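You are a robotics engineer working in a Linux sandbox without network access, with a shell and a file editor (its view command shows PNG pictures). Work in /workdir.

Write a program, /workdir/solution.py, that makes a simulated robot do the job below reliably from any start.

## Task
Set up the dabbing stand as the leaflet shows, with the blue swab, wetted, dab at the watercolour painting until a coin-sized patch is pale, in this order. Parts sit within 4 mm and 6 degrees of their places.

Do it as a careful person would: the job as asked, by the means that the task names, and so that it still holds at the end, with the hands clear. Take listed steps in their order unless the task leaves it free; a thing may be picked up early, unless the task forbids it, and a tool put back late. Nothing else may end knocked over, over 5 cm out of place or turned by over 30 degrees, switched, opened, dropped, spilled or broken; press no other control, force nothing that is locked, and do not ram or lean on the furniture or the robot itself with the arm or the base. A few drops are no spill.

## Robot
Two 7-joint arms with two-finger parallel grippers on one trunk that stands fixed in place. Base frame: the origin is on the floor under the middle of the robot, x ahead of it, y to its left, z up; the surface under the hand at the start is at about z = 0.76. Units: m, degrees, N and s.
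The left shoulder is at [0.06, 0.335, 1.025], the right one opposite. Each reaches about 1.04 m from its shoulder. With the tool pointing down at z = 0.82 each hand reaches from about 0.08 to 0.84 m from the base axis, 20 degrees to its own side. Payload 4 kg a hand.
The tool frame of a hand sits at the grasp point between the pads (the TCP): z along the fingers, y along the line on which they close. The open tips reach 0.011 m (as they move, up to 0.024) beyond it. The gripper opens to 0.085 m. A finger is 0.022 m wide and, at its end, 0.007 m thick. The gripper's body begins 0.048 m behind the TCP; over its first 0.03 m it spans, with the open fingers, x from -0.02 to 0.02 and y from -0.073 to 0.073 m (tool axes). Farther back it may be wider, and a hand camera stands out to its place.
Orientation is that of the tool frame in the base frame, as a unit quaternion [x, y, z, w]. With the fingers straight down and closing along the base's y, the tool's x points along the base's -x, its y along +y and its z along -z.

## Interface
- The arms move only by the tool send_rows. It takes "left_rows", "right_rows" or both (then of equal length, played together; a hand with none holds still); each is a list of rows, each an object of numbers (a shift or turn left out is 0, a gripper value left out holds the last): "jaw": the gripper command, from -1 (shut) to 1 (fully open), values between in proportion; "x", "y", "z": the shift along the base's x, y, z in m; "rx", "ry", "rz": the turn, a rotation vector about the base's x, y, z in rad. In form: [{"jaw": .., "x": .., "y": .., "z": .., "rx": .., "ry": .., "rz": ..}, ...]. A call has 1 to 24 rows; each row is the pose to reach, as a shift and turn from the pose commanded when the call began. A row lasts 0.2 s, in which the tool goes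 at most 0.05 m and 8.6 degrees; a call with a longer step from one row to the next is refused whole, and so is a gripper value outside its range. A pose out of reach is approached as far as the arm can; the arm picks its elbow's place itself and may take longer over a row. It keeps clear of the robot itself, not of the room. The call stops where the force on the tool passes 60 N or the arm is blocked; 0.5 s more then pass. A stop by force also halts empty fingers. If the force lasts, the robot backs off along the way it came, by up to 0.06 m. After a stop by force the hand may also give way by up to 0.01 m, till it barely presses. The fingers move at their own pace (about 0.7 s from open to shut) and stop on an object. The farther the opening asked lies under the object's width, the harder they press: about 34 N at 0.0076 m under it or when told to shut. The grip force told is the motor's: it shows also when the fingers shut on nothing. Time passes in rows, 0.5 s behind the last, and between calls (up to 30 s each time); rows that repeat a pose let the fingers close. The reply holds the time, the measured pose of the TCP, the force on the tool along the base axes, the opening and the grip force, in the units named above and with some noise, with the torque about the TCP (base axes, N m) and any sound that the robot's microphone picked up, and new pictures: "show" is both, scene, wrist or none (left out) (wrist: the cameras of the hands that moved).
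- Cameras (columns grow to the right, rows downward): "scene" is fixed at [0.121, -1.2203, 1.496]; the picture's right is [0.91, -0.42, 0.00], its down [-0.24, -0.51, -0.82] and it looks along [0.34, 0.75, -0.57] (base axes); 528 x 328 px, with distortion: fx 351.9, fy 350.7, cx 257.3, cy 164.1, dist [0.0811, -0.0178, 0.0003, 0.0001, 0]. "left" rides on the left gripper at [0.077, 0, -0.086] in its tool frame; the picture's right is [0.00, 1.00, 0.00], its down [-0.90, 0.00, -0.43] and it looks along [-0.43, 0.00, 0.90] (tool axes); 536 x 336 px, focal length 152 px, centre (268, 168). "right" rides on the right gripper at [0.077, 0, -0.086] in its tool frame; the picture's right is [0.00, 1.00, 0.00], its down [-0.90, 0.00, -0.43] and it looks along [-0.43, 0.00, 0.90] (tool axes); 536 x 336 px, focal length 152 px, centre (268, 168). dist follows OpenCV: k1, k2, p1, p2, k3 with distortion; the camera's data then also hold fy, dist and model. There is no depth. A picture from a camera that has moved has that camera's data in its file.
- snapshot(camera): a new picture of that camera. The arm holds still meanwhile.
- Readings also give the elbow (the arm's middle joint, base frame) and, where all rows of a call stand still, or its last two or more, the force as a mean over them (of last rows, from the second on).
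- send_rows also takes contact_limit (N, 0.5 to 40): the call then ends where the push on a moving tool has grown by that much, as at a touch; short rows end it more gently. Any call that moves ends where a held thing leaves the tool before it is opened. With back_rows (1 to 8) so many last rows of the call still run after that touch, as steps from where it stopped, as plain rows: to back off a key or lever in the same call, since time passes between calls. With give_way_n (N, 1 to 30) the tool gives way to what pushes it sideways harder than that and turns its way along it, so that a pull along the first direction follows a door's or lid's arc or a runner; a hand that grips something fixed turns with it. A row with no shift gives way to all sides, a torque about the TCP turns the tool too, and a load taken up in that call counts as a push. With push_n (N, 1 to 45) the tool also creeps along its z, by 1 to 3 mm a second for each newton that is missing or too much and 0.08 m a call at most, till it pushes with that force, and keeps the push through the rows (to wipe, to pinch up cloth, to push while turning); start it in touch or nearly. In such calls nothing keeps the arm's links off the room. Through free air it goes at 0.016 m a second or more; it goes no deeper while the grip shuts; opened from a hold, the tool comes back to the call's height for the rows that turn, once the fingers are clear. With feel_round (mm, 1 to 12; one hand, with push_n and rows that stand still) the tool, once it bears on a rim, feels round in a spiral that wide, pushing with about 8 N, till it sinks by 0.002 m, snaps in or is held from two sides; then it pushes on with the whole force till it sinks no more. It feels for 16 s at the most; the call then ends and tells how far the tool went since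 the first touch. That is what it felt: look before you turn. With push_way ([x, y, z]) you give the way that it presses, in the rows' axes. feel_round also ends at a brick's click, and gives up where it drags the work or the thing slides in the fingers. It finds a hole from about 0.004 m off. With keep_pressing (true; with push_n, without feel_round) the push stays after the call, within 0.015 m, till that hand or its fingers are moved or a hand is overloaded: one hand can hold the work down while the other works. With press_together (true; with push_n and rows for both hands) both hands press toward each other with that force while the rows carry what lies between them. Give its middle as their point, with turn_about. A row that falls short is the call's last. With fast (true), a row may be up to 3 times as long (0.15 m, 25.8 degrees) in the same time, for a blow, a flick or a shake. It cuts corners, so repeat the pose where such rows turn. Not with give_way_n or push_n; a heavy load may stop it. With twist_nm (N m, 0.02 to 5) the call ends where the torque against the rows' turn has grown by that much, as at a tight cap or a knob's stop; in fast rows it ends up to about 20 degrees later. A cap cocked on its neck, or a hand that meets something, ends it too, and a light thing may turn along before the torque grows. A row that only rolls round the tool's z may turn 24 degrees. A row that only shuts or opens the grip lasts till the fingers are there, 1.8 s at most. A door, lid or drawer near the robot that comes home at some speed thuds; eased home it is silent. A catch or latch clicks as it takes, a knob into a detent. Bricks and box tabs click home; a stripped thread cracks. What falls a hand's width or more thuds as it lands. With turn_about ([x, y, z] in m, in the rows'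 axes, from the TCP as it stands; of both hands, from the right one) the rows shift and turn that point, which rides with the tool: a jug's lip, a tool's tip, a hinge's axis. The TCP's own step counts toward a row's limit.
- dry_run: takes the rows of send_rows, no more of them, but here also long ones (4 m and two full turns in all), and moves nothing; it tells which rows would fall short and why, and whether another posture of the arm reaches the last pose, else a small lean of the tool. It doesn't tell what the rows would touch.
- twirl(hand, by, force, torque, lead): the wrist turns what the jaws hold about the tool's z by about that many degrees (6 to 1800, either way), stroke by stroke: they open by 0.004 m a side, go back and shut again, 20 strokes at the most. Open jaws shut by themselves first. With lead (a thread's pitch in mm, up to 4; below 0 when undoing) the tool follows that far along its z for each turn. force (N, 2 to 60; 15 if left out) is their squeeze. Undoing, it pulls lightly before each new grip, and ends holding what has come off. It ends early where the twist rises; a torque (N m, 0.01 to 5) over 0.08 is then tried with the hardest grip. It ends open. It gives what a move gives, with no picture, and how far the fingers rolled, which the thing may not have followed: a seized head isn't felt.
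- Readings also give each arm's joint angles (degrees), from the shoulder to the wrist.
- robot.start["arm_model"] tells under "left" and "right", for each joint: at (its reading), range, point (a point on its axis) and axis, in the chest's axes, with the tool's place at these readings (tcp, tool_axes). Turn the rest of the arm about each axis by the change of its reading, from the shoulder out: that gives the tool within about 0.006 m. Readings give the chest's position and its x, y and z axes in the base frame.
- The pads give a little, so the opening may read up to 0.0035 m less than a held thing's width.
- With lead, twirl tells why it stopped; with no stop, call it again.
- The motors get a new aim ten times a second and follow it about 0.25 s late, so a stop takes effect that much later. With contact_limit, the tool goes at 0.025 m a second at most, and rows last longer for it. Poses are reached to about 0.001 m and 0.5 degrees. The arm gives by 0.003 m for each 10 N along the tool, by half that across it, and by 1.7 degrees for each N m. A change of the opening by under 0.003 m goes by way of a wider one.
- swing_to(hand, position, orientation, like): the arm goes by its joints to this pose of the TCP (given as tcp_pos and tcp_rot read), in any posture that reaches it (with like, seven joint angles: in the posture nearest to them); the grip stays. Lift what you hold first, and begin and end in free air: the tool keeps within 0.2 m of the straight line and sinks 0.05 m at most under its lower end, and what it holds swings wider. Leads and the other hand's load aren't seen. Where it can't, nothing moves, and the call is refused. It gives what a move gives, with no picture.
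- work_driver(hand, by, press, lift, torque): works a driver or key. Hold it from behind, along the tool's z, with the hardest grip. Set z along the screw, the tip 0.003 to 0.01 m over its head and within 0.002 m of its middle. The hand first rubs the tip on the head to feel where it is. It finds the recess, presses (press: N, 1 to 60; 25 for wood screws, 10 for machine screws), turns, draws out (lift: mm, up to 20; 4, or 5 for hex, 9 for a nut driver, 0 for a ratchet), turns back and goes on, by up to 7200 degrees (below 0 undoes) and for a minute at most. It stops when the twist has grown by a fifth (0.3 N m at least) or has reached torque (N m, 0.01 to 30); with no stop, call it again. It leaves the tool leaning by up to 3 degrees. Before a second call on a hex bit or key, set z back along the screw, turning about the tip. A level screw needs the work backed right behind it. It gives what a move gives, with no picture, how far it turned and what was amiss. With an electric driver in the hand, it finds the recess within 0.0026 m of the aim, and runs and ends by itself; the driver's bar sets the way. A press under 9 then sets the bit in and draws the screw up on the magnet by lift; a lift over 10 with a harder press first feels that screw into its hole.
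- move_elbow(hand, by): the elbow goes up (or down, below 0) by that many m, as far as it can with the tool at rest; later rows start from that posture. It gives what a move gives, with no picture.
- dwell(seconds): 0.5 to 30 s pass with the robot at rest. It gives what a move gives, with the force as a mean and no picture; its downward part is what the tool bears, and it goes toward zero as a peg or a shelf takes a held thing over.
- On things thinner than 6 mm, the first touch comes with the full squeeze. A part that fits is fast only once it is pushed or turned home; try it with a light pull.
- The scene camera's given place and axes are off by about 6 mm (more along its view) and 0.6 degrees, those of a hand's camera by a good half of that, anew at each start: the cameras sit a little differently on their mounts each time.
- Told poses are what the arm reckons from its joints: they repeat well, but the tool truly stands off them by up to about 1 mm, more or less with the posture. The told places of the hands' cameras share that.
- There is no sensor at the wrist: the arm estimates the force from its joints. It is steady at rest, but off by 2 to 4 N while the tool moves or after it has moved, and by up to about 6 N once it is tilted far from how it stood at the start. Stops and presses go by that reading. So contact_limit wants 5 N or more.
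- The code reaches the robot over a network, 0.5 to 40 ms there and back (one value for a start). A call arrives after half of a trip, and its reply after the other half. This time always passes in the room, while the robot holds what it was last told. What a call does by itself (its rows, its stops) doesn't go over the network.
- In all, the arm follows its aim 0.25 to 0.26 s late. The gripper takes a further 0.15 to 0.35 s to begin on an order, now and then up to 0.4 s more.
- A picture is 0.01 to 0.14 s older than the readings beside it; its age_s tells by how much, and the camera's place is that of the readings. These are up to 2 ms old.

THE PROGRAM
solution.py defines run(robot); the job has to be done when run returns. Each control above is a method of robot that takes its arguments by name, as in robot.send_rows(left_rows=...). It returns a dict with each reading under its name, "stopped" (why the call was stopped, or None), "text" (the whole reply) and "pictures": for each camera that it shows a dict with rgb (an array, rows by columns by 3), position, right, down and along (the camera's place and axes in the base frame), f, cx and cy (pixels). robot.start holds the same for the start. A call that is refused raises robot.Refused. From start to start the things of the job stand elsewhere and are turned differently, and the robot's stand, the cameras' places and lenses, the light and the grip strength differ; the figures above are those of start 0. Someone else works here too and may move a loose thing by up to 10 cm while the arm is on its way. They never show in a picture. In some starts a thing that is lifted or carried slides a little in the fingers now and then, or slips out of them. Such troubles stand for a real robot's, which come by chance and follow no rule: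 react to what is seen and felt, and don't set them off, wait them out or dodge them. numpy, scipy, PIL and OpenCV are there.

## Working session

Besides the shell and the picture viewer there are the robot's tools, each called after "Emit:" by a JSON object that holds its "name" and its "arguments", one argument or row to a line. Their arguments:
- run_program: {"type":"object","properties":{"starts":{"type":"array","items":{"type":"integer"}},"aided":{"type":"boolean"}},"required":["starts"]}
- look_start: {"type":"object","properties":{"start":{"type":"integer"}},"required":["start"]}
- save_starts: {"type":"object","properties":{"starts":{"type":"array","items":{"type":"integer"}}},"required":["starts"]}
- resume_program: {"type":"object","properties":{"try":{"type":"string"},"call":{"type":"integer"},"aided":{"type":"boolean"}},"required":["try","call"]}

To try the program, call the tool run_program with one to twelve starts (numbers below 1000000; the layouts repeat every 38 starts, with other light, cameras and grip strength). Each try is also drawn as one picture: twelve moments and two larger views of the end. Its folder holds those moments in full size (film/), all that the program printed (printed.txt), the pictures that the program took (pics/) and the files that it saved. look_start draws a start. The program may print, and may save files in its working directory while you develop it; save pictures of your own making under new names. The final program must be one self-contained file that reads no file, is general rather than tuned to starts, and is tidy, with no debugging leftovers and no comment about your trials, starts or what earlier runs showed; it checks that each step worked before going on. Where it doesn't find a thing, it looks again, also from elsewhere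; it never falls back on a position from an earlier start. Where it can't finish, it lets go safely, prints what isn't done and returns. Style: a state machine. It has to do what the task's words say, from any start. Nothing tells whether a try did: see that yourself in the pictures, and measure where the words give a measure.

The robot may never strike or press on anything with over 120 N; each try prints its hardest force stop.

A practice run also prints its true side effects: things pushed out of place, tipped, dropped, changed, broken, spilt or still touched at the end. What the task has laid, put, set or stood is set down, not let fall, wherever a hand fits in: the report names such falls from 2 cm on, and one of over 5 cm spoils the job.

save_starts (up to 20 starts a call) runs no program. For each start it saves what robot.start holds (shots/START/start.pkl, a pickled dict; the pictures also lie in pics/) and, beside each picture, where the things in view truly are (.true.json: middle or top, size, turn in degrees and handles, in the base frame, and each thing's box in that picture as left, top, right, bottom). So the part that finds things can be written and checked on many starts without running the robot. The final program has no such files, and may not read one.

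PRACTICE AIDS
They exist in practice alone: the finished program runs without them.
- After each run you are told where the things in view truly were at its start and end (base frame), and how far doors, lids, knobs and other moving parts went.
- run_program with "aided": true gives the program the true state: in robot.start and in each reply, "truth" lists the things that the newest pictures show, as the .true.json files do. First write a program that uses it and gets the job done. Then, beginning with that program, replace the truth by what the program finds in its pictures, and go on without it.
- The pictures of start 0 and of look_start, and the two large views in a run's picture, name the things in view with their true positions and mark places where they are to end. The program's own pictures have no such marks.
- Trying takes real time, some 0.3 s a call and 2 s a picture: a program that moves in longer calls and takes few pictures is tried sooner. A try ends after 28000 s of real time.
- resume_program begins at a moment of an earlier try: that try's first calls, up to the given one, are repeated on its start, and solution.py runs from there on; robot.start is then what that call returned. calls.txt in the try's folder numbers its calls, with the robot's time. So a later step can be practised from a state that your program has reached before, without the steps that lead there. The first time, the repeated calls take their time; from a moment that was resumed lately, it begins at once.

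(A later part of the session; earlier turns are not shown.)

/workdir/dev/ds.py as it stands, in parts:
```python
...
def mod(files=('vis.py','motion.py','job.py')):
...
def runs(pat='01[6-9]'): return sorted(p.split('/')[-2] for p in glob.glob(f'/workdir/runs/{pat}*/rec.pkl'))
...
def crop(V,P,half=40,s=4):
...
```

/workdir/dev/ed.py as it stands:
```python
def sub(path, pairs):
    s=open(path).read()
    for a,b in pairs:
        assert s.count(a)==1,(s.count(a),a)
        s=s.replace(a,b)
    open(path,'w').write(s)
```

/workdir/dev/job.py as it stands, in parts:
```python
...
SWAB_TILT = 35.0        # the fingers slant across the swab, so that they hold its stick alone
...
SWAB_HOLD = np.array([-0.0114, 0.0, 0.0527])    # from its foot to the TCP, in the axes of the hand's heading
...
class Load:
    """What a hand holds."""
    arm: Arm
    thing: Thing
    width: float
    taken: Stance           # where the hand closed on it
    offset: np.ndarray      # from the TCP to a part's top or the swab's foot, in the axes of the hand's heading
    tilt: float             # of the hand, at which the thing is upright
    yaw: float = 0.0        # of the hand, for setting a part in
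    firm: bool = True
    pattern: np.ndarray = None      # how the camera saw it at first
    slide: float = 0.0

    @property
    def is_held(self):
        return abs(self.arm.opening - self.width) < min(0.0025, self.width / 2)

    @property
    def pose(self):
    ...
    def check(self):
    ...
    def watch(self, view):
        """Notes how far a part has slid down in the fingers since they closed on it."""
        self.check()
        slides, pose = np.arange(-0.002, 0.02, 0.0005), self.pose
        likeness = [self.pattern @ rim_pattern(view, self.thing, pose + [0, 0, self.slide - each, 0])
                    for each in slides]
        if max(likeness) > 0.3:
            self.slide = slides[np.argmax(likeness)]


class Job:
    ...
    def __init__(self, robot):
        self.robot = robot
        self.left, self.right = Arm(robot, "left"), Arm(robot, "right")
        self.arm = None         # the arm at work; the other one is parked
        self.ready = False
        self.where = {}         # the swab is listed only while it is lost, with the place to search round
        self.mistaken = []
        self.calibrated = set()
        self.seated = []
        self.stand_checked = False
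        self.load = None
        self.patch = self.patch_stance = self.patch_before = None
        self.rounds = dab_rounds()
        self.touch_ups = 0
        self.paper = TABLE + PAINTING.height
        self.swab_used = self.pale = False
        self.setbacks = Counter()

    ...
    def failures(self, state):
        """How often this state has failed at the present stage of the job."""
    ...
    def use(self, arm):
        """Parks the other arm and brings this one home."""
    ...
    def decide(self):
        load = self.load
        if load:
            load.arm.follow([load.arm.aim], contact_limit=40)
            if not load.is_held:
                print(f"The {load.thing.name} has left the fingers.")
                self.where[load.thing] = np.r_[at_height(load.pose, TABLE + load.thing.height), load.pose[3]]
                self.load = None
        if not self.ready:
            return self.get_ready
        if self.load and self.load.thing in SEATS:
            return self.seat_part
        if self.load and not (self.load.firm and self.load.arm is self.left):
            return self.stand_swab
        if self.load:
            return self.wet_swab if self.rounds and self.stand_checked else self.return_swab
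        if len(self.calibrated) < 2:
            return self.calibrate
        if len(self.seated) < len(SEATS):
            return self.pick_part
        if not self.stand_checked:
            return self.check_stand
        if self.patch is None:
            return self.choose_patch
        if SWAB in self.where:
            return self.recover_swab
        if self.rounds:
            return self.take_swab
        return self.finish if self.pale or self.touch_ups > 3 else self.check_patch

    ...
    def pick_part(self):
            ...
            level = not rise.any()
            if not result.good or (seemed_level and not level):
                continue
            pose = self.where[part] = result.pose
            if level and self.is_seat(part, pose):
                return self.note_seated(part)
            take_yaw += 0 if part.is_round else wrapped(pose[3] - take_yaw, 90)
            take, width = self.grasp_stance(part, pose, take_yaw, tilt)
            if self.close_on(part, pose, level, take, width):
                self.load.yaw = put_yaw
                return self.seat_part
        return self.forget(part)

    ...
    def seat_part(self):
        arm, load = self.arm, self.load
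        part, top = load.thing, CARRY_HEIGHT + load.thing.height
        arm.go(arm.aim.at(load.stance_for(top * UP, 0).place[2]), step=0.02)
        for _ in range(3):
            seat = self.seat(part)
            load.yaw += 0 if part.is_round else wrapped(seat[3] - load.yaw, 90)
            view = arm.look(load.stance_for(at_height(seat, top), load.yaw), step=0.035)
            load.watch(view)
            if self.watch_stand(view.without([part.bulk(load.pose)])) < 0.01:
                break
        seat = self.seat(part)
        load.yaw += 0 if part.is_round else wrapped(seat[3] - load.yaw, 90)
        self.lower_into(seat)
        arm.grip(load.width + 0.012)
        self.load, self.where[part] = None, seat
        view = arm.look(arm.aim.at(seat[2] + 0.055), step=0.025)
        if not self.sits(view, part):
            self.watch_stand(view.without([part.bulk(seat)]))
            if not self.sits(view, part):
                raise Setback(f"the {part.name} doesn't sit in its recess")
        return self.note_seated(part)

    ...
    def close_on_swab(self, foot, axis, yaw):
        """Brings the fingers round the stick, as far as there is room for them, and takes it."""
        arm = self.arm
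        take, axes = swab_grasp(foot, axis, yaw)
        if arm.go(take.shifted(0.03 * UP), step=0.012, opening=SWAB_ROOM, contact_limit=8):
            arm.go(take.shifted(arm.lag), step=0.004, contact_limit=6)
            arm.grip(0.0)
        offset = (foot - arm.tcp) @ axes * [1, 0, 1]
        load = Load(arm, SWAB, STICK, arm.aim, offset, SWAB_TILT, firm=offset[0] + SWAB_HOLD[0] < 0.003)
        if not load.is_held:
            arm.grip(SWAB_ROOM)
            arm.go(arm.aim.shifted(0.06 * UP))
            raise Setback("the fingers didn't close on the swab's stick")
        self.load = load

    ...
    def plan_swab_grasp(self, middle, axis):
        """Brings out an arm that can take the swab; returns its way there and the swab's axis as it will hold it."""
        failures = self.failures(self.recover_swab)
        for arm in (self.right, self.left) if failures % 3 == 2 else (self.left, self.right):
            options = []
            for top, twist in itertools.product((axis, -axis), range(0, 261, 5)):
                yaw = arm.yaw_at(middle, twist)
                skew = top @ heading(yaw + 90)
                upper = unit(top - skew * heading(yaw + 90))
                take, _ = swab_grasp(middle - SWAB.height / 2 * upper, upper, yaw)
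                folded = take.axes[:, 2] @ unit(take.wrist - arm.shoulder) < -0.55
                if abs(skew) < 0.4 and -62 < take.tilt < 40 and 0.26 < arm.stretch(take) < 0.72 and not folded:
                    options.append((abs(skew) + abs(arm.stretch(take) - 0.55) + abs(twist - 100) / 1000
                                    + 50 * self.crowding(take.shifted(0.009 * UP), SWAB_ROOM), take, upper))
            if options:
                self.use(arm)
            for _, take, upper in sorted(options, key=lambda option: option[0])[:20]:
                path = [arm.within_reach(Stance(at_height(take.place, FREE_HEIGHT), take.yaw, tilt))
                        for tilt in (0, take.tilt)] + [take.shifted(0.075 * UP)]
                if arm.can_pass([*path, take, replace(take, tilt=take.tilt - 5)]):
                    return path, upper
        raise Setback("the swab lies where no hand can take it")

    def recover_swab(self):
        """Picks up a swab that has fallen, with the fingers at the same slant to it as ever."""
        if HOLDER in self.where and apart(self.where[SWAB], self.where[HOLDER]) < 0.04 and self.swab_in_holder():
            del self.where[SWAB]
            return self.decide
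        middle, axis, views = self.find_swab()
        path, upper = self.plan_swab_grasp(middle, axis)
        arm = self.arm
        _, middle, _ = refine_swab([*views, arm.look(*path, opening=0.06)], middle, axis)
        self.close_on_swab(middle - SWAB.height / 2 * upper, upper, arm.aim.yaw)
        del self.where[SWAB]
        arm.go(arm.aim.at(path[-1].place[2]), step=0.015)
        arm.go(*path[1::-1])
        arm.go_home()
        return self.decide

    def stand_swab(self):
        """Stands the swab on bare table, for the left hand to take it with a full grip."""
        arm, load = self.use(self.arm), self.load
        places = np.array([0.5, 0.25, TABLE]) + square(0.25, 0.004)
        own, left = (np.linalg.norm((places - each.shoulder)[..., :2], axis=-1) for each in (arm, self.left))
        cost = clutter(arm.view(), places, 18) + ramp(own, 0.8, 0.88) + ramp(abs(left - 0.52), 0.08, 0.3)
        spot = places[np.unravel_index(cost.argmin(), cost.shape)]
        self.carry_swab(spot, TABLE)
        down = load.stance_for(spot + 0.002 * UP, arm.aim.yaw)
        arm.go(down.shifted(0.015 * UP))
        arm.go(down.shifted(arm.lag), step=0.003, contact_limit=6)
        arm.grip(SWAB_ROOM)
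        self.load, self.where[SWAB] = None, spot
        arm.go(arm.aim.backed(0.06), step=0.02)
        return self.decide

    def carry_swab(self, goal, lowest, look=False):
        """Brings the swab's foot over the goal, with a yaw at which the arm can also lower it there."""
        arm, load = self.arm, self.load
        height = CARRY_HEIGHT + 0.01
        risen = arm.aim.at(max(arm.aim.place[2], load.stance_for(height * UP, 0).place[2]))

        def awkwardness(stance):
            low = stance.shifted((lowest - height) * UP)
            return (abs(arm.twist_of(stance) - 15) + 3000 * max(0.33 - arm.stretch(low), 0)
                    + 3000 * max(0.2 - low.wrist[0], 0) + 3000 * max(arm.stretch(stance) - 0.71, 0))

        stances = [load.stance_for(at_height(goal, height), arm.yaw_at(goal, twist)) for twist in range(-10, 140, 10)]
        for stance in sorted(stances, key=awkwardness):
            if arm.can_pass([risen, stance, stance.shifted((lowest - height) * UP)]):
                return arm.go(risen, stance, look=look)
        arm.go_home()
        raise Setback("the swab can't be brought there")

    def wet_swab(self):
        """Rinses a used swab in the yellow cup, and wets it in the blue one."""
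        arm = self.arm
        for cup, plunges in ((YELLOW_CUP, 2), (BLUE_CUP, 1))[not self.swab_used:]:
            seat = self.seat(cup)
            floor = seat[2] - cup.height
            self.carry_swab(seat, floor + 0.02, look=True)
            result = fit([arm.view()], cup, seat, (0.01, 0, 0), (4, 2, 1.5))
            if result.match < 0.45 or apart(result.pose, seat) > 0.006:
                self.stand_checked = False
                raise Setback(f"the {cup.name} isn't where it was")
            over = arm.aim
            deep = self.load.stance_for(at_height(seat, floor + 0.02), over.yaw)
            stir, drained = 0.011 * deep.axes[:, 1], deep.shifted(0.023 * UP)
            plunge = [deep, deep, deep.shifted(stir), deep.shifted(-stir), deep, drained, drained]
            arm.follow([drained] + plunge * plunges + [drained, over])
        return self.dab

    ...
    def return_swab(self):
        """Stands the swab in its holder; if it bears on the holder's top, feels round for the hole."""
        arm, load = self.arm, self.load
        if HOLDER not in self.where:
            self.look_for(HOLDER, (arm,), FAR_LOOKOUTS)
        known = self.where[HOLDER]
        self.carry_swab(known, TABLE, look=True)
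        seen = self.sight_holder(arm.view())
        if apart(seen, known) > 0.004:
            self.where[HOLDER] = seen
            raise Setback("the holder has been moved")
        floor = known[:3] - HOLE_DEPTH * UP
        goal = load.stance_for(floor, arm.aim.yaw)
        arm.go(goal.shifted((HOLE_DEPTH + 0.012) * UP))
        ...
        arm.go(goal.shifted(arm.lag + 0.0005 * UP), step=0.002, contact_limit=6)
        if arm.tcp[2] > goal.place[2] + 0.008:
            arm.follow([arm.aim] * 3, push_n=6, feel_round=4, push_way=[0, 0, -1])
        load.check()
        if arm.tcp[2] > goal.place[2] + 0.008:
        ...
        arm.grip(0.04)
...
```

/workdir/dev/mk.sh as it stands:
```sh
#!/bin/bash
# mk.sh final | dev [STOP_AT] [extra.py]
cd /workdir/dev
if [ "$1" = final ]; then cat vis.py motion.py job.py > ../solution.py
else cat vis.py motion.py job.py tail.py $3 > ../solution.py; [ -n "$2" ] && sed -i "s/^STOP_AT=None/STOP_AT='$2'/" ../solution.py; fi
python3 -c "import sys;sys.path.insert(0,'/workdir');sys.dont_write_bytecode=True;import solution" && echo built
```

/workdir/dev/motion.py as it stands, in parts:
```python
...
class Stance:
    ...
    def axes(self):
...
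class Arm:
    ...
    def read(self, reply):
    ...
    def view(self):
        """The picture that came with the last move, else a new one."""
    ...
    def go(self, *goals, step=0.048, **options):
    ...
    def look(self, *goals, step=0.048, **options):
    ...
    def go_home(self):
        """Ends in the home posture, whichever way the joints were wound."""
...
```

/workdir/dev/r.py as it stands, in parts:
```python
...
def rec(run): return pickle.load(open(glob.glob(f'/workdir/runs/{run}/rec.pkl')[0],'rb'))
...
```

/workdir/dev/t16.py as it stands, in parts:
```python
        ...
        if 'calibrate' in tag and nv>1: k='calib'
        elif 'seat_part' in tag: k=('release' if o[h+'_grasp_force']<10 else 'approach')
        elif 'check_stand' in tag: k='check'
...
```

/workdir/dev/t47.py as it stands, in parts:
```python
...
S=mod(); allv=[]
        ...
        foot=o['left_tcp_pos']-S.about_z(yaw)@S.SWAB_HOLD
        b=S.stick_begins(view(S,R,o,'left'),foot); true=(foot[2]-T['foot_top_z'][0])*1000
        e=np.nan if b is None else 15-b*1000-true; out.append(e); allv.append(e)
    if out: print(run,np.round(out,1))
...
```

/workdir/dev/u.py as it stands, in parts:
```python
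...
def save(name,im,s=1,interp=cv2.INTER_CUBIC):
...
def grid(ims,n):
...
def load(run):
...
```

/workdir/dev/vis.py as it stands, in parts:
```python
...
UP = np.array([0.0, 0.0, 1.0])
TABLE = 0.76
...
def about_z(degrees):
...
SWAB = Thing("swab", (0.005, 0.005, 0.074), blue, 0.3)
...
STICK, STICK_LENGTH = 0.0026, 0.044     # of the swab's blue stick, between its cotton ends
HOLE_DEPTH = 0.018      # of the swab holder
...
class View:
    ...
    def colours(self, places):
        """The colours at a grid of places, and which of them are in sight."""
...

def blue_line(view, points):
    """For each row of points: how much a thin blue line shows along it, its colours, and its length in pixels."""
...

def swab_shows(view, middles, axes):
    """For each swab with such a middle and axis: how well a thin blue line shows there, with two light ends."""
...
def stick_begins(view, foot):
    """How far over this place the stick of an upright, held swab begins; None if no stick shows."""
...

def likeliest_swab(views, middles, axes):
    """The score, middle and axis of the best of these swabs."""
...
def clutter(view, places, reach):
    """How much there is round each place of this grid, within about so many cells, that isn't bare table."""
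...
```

```bash
cd /workdir/dev; cp vis.py /tmp/vis_a.py; python3 - <<'E'
from ed import sub
import re
s=open('vis.py').read(); old=open('vis_023.py').read()
a=old.index('def swab_shows'); b=old.index('def likeliest_swab')
i=s.index('def blue_line'); j=s.index('def likeliest_swab')
s=s[:i]+old[a:b]+'''def swab_slide(view, foot):
    """How far below this place the foot of an upright, held swab is, by where its cotton meets its dark stick."""
    slides, steps = np.arange(-0.004, 0.02, 0.0005), np.arange(0.0005, 0.006, 0.0005)
    joints = foot + ((SWAB.height - STICK_LENGTH) / 2 - slides[:, None, None]) * UP
    contrasts = []
    for aside in np.arange(-0.001, 0.0011, 0.0005)[:, None] * view.axes[:, 0]:
        cotton, stick = (view.colours(joints + aside + side * steps[:, None] * UP)[0][..., 0] for side in (-1, 1))
        contrasts.append(np.log(cotton + 0.1).mean(1) - np.log(stick + 0.1).mean(1))
    return slides[np.mean(contrasts, 0).argmax()], np.mean(contrasts, 0).max()


'''+s[j:]
open('vis.py','w').write(s)
s=open('t47.py').read().replace("b=S.stick_begins(view(S,R,o,'left'),foot);","b,q=S.swab_slide(view(S,R,o,'left'),foot); Q.append(q);").replace("15-b*1000-true","b*1000-true").replace("allv=[]","allv=[]; Q=[]")+"print(np.percentile(Q,[0,5,50,100]))\n"
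open('t47.py','w').write(s)
E
python3 t47.py
```

```text
019_start10 [-0.1 -0.   0.3]
019_start12 [ 0.2  0.3 -0.2]
019_start13 [ 0.5 -0.5  1.7]
019_start15 [1.1 0.4 1. ]
019_start16 [-0.4 -0.7  0.1]
019_start7 [13.6 -0.3 -0.8]
020_start12 [ 0.2 -0.5]
020_start13 [0.6 0.7]
020_start16 [0.1]
020_start4 [ 0.2 -0.1]
020_start6 [-0.6 -0.5]
020_start7 [ 0.6 -0.1]
023_start10 [ 0.9  0.1  0.7  0.2  0.2  0.4 -0.6  0.6 -0.3  0.3  0.6]
023_start15 [-0.3 -0.  -0.  -0.8  0.3 -0.   0.1  0.3 -0.6  0.7  0.6  0.1 -0.4  0.6]
023_start16 [-0.   0.4 -0.   0.5  0.6 -0.1  0.4 -0.1  0.2 -0.1  0.6  0.5 -0.   0.2]
023_start21 [ 0.2 -0.4  0.5 -0.1  0.5 -0.7  0.2  0.2  0.1 -0.5 -0.4 -0.3 -0.5  0.2]
023_start3 [-0.1 -0.5 -0.6 -0.  -0.7 -0.5 -0.4 -0.   0.3 -0.   0.4 -0.5 -0.8  0.3]
024_start1026 [-0.  -0.5 -0.6 -0.5 -0.9 -0.8 -0.4 -0.2 -0.9 -0.8 -1.1 -0.6 -0.7 -1.1 -0.2 -0.5 -0.8  2.5  9. ]
024_start1027 [0.2 1.1 0.9 1.5 1.2 1.2 1.3 1.6 1.  1.5 1.4 1.9 1.1 0.7]
024_start1031 [-0.1 -0.8  0.3 -0.1 -0.4 -0.4 -0.  -1.1 -0.4 -0.8 -0.9 -0.5 -0.5 -0.6]
024_start1034 [ 0.2  0.3  0.1  0.1  0.3  0.4  0.3 -0.2  0.1  0.4  0.2  0.3  0.1 -0. ]
024_start1035 [-1.   0.3 -1.6 -0.2 -1.  -0.3 -0.6 -0.4 -0.7 -0.6 -0.5 -0.6 -1.8 -1.1]
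024_start1040 [-0.  -0.  -1.2 -0.2 -0.2  0.4 -0.1 -0.4 -0.3  0.4 -0.   0.4 -0.5 -0. ]
024_start1043 [-0.8 -0.  -0.6  0.3 -0.5  0.5 -0.2 -0.1 -0.  -0.3  0.1  0.3 -0.1  0.2]
024_start1044 [-0.7 -0.2 -0.  -1.2 -0.6 -0.2 -0.3 -0.3 -0.  -0.2 -0.2 -0.1  0.3 -0.8]
024_start1045 [-0.9 -0.4  0.3  0.2  0.4 -0.   0.5 -0.2 -0.3 -0.2 -0.  -0.1  0.3 -0.1]
024_start1046 [-0.4 -0.6 -0.5 -0.3 -0.9 -0.8 -1.2 -0.9 -0.1 -0.1 -0.6 -1.  -0.6 -0.8]
024_start1048 [ 0.6 -0.2 -0.3  0.9 -0.7  0.7 -0.4  1.   0.2  0.8 -1.   0.9  0.2  0.5]
024_start1049 [-1.4 -1.1 -0.  -1.  -1.  -1.3 -0.4 -1.  -0.6 -1.2 -0.6 -1.6 -0.9 -0.7]
[-1.8  -1.06 -0.1   1.1  13.6 ] 0 269
[0.2094 0.3139 0.7215 1.0495]
```

```bash
cd /workdir/dev; cat > t48.py <<'E'
from ds import *
S=mod(); ims=[]
for run,k in (('019_start7',0),('024_start1035',0),('024_start1026',4),('024_start1027',1),('024_start1049',0),('023_start3',1)):
    R=rec(run); L=[(t,o,c) for t,o,c in R['log'] if 'left' in o['pictures'] and 'carry_swab' in t and 0.001<o['left_grip_width']<0.006]
    t,o,c=L[k]; M=Rotation.from_quat(o['left_tcp_rot']).as_matrix(); yaw=np.degrees(np.arctan2(-M[0,1],M[1,1]))
    foot=o['left_tcp_pos']-S.about_z(yaw)@S.SWAB_HOLD; V=view(S,R,o,'left')
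    h=np.arange(0.03,-0.02,-0.002); rgb,seen=V.colours((foot+h[:,None]*S.UP)[None])
    print(run,c); print(' R',(rgb[0,:,0]*100).round().astype(int)); print(' B',(rgb[0,:,2]*100).round().astype(int)); print(' s',seen[0].astype(int))
    ims.append(lab(np.uint8(np.clip(crop(V,foot+0.01*S.UP,25,6),0,255)),run))
save('a',grid(ims,3))
E
python3 t48.py
```

```text
019_start7 130
 R [ 20  21  42  49  47  49  54  62  79  80  77  73  69  65  65  87 101  82  57  50  49  41  20   9   8]
 B [ 23  26  48  57  59  63  67  71  80  78  74  70  66  63  66  90 103  78  39  26  37  50  39  30  29]
 s [0 0 0 0 1 1 1 1 1 1 1 1 1 1 1 1 1 1 1 1 1 1 1 1 1]
024_start1035 124
 R [13 15 15 17 21 25 31 43 83 85 84 85 83 81 77 68 65 66 65 59 40 13 11 10 10]
 B [13 17 20 26 34 39 44 47 73 72 70 71 70 71 68 45 27 23 24 40 50 34 32 30 28]
 s [0 0 0 0 1 1 1 1 1 1 1 1 1 1 1 1 1 1 1 1 1 1 1 1 1]
024_start1026 203
 R [19 20 51 59 53 55 56 53 53 53 53 51 51 66 87 87 88 87 85 85 82 72 39 15 13]
 B [21 24 56 64 60 61 55 47 45 43 45 45 42 49 68 71 74 75 75 77 78 74 49 33 32]
 s [0 0 0 0 1 1 1 1 1 1 1 1 1 1 1 1 1 1 1 1 1 1 1 1 1]
024_start1027 245
 R [10 12 12  9 11 17 22 26 55 80 75 74 72 73 72 64 62 56 58 55 72 73 43 45 42]
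 B [ 7  9 14 19 25 34 36 35 49 60 54 53 51 51 48 38 26 13 14 10 22 33  0  2  1]
 s [0 0 0 0 1 1 1 1 1 1 1 1 1 1 1 1 1 1 1 1 1 1 1 1 1]
024_start1049 126
 R [20 22 37 47 49 49 49 53 73 76 75 76 74 73 70 68 56 56 58 55 46 23 12 11 10]
 B [19 20 38 51 54 56 56 55 68 66 64 65 63 63 61 55 28 18 17 26 44 41 34 32 29]
 s [0 0 0 0 0 1 1 1 1 1 1 1 1 1 1 1 1 1 1 1 1 1 1 1 1]
023_start3 163
 R [27 24 32 43 40 41 40 44 75 92 92 91 90 90 88 83 87 74 64 67 77 80 61 56 53]
 B [21 19 23 29 28 34 38 40 57 64 64 64 64 64 64 61 67 47 25 21 27 27  9  7  7]
 s [0 0 0 0 0 1 1 1 1 1 1 1 1 1 1 1 1 1 1 1 1 1 1 1 1]
```

View /workdir/v/a.png

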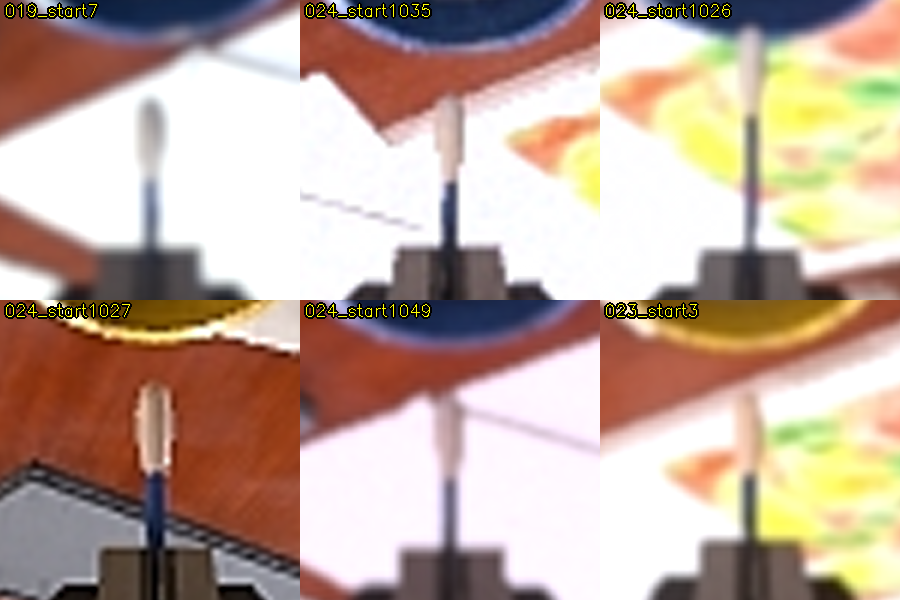

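```bash
cd /workdir/dev; python3 - <<'E'
s=open('vis.py').read()
i=s.index('def swab_slide'); j=s.index('def likeliest_swab')
s=s[:i]+'''def swab_slide(view, foot):
    """How far below this place the foot of an upright, held swab is: its dark stick ends at the first light step."""
    slides, steps = np.arange(-0.004, 0.02, 0.0005), np.arange(0.0005, 0.006, 0.0005)[:, None] * UP
    joints = foot + ((SWAB.height - STICK_LENGTH) / 2 - slides[:, None, None]) * UP
    cotton, stick = (np.log(view.colours(joints + side * steps)[0][..., 0] + 0.1).mean(1) for side in (-1, 1))
    return float(slides[np.argmax((cotton - stick) * (1 - 30 * slides))])


'''+s[j:]
open('vis.py','w').write(s)
s=open('t47.py').read().replace("b,q=S.swab_slide(view(S,R,o,'left'),foot); Q.append(q);","b=S.swab_slide(view(S,R,o,'left'),foot); Q.append(0);")
open('t47.py','w').write(s)
E
python3 t47.py | grep -v "^02[03]"
```

```text
019_start10 [ 0.4 -0.   0.3]
019_start12 [ 0.2  0.3 -0.2]
019_start13 [-0.  -0.5  1.7]
019_start15 [1.1 0.4 0.5]
019_start16 [-0.4 -0.7  0.1]
019_start7 [-1.4 -0.3 -0.8]
024_start1026 [-0.  -0.5 -1.1 -1.  -0.9 -1.3 -0.9 -0.7 -1.4 -1.3 -1.6 -1.1 -1.2 -1.6 -0.7 -1.  -1.3  2.   8.5]
024_start1027 [0.2 0.6 0.9 1.  1.2 1.2 1.3 1.1 1.  1.  1.4 1.9 0.6 0.7]
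024_start1031 [-0.1 -0.8 -0.2 -0.1 -0.4 -0.4 -0.  -1.1 -0.9 -0.8 -0.9 -1.  -1.  -1.1]
024_start1034 [-0.3  0.3  0.1  0.6 -0.2  0.4 -0.2 -0.2 -0.4  0.9  0.2  0.3  0.1 -0.5]
024_start1035 [-1.  -0.2 -1.6 -0.7 -1.  -0.8 -0.6 -0.9 -0.7 -1.1 -1.  -1.1 -1.8 -1.1]
024_start1040 [-0.5 -0.  -1.2 -0.7 -0.7 -0.1 -0.1 -0.4 -0.8 -0.1 -0.   0.4 -0.5 -0. ]
024_start1043 [-0.8 -0.  -1.1  0.3 -1.   0.5 -0.7 -0.1 -0.  -0.3 -0.4  0.3 -0.1  0.2]
024_start1044 [-0.7 -0.2 -0.5 -1.2 -0.6 -0.7 -0.3 -0.8 -0.  -0.7 -0.2 -0.1 -0.2 -0.8]
024_start1045 [-0.9 -0.4  0.3  0.2  0.4 -0.   0.5 -0.2 -0.3 -0.2 -0.5 -0.1  0.3 -0.1]
024_start1046 [-0.4 -0.6 -0.5 -0.3 -0.9 -0.8 -1.2 -0.9 -0.1 -0.1 -0.6 -1.  -0.6 -0.8]
024_start1048 [ 0.6 -0.2 -0.3  0.4 -0.7  0.2 -0.4  1.   0.2  0.8 -1.   0.4  0.2 -0. ]
024_start1049 [-1.4 -1.6 -0.  -1.  -1.5 -1.3 -0.9 -1.  -0.6 -1.2 -0.6 -1.6 -0.9 -1.2]
[-1.8  -1.26 -0.2   0.96  8.5 ] 0 269
[0. 0. 0. 0.]
```

```bash
cd /workdir/dev; python3 - <<'E'
from ed import sub
sub('job.py',[('''        """Notes how far a part has slid down in the fingers since they closed on it."""
        self.check()
        slides, pose = np.arange(-0.002, 0.02, 0.0005), self.pose
''','''        """Notes how far the thing has slid down in the fingers since they closed on it."""
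        self.check()
        slides, pose = np.arange(-0.002, 0.02, 0.0005), self.pose
        if self.thing is SWAB:
            slide = swab_slide(view, pose[:3] + self.slide * UP)
            self.slide = slide if abs(slide - self.slide) > 0.003 else self.slide
            return
'''),
('''    def carry_swab(self, goal, lowest, look=False):
        """Brings the swab's foot over the goal, with a yaw at which the arm can also lower it there."""
''','''    def carry_swab(self, goal, lowest):
        """Brings the swab's foot over the goal, with a yaw at which the arm can also lower it there."""
'''),
('''                return arm.go(risen, stance, look=look)
''','''                return load.watch(arm.look(risen, stance))
'''),
('self.carry_swab(seat, floor + 0.02, look=True)','self.carry_swab(seat, floor + 0.02)'),
('self.carry_swab(known, TABLE, look=True)','self.carry_swab(known, TABLE)'),
('''        if arm.tcp[2] > goal.place[2] + 0.008:
            arm.follow''','''        on_top = goal.place[2] + HOLE_DEPTH - 0.007
        if arm.tcp[2] > on_top:
            arm.follow'''),
('''        if arm.tcp[2] > goal.place[2] + 0.008:
            arm.go(''','''        if arm.tcp[2] > on_top:
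            arm.go('''),
])
from ds import *
for run in runs('01[6-9]')+runs('02[0-4]'):
    R=rec(run); C=R['calls']
    for h in('left','right'):
        held=None
        for i,(n,tag,k,o,txt) in enumerate(C):
            if h+'_grip_width' not in o: continue
            w=o[h+'_grip_width']
            if held is None and tag.endswith('grip') and ('close_on' in tag) and o[h+'_grasp_force']>5 and w>0.001: held=(i,w,o['clock'],np.array(o[h+'_tcp_pos']))
            elif held and w>held[1]+0.005: held=None
            elif held and w<held[1]*0.5:
                name={0:'swab',3:'pot/block',4:'block',5:'cup',6:'block'}.get(round(held[1]*100),'?')
                print(run,i,h[0],name,f'w{held[1]:.3f} dt {o["clock"]-held[2]:.1f}','moved',(np.array(o[h+'_tcp_pos'])-held[3]).round(3),tag[-30:]); held=None
E
```

```text
019_start10 72 r cup w0.052 dt 2.0 moved [ 0.    -0.     0.068] as_main/_run_code/seat_part/go
020_start16 51 l swab w0.003 dt 3.8 moved [ 0.001 -0.002  0.079] empt/return_swab/carry_swab/go
023_start10 250 l swab w0.003 dt 250.3 moved [ 0.035 -0.42   0.078] _run_code/dab/carry_swab/go
023_start10 317 l swab w0.002 dt 9.3 moved [-0.104 -0.088  0.288] cover_swab/go_home/withdraw/go
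023_start3 121 l swab w0.002 dt 1.7 moved [-0.     0.001  0.03 ] as_main/_run_code/take_swab/go
024_start1026 134 l swab w0.003 dt 1.7 moved [0.   0.   0.03] as_main/_run_code/take_swab/go
024_start1026 92 r cup w0.051 dt 2.3 moved [-0.     0.     0.069] as_main/_run_code/seat_part/go
024_start1027 124 l swab w0.002 dt 5.6 moved [-0.148 -0.267  0.08 ] un_code/wet_swab/carry_swab/go
024_start1027 145 l swab w0.003 dt 10.4 moved [-0.187 -0.014  0.271] cover_swab/go_home/withdraw/go
024_start1027 164 l swab w0.003 dt 2.0 moved [-0.001  0.001  0.067] main/_run_code/recover_swab/go
024_start1034 84 r cup w0.051 dt 2.1 moved [ 0.    -0.     0.075] as_main/_run_code/seat_part/go
```

```bash
cd /workdir/dev; python3 - <<'E'
from ed import sub
sub('job.py',[
('''        self.load = None
        self.patch =''','''        self.load = None
        self.overview = None    # of the table, from before a fallen swab was picked up
        self.patch ='''),
('''            if options:
                self.use(arm)
''','''            if options:
                self.overview = self.use(arm).view()
'''),
('''        arm.go(*path[1::-1])
        arm.go_home()
        return self.decide
''','''        arm.go(*path[1::-1])
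        if self.load.fit_for_dabbing:
            arm.go_home()
        return self.decide
'''),
('''        arm, load = self.use(self.arm), self.load
        places =''','''        arm, load = self.arm, self.load
        if self.overview is None or self.failures(self.stand_swab):
            self.overview = self.use(arm).view()
        places ='''),
('clutter(arm.view(), places, 18)','clutter(self.overview, places, 18)'),
('''        if self.load and not (self.load.firm and self.load.arm is self.left):''','''        if self.load and not self.load.fit_for_dabbing:'''),
('''    firm: bool = True
''','''    fit_for_dabbing: bool = False
'''),
('''        load = Load(arm, SWAB, STICK, arm.aim, offset, SWAB_TILT, firm=offset[0] + SWAB_HOLD[0] < 0.003)
''','''        full_grip = offset[0] + SWAB_HOLD[0] < 0.003
        load = Load(arm, SWAB, STICK, arm.aim, offset, SWAB_TILT, fit_for_dabbing=full_grip and arm is self.left)
'''),
])
E
./mk.sh dev ""; awk 'length>120{print FILENAME": "FNR": "length}' vis.py motion.py job.py; grep -n "firm" job.py x3.py
```

```text
built
```

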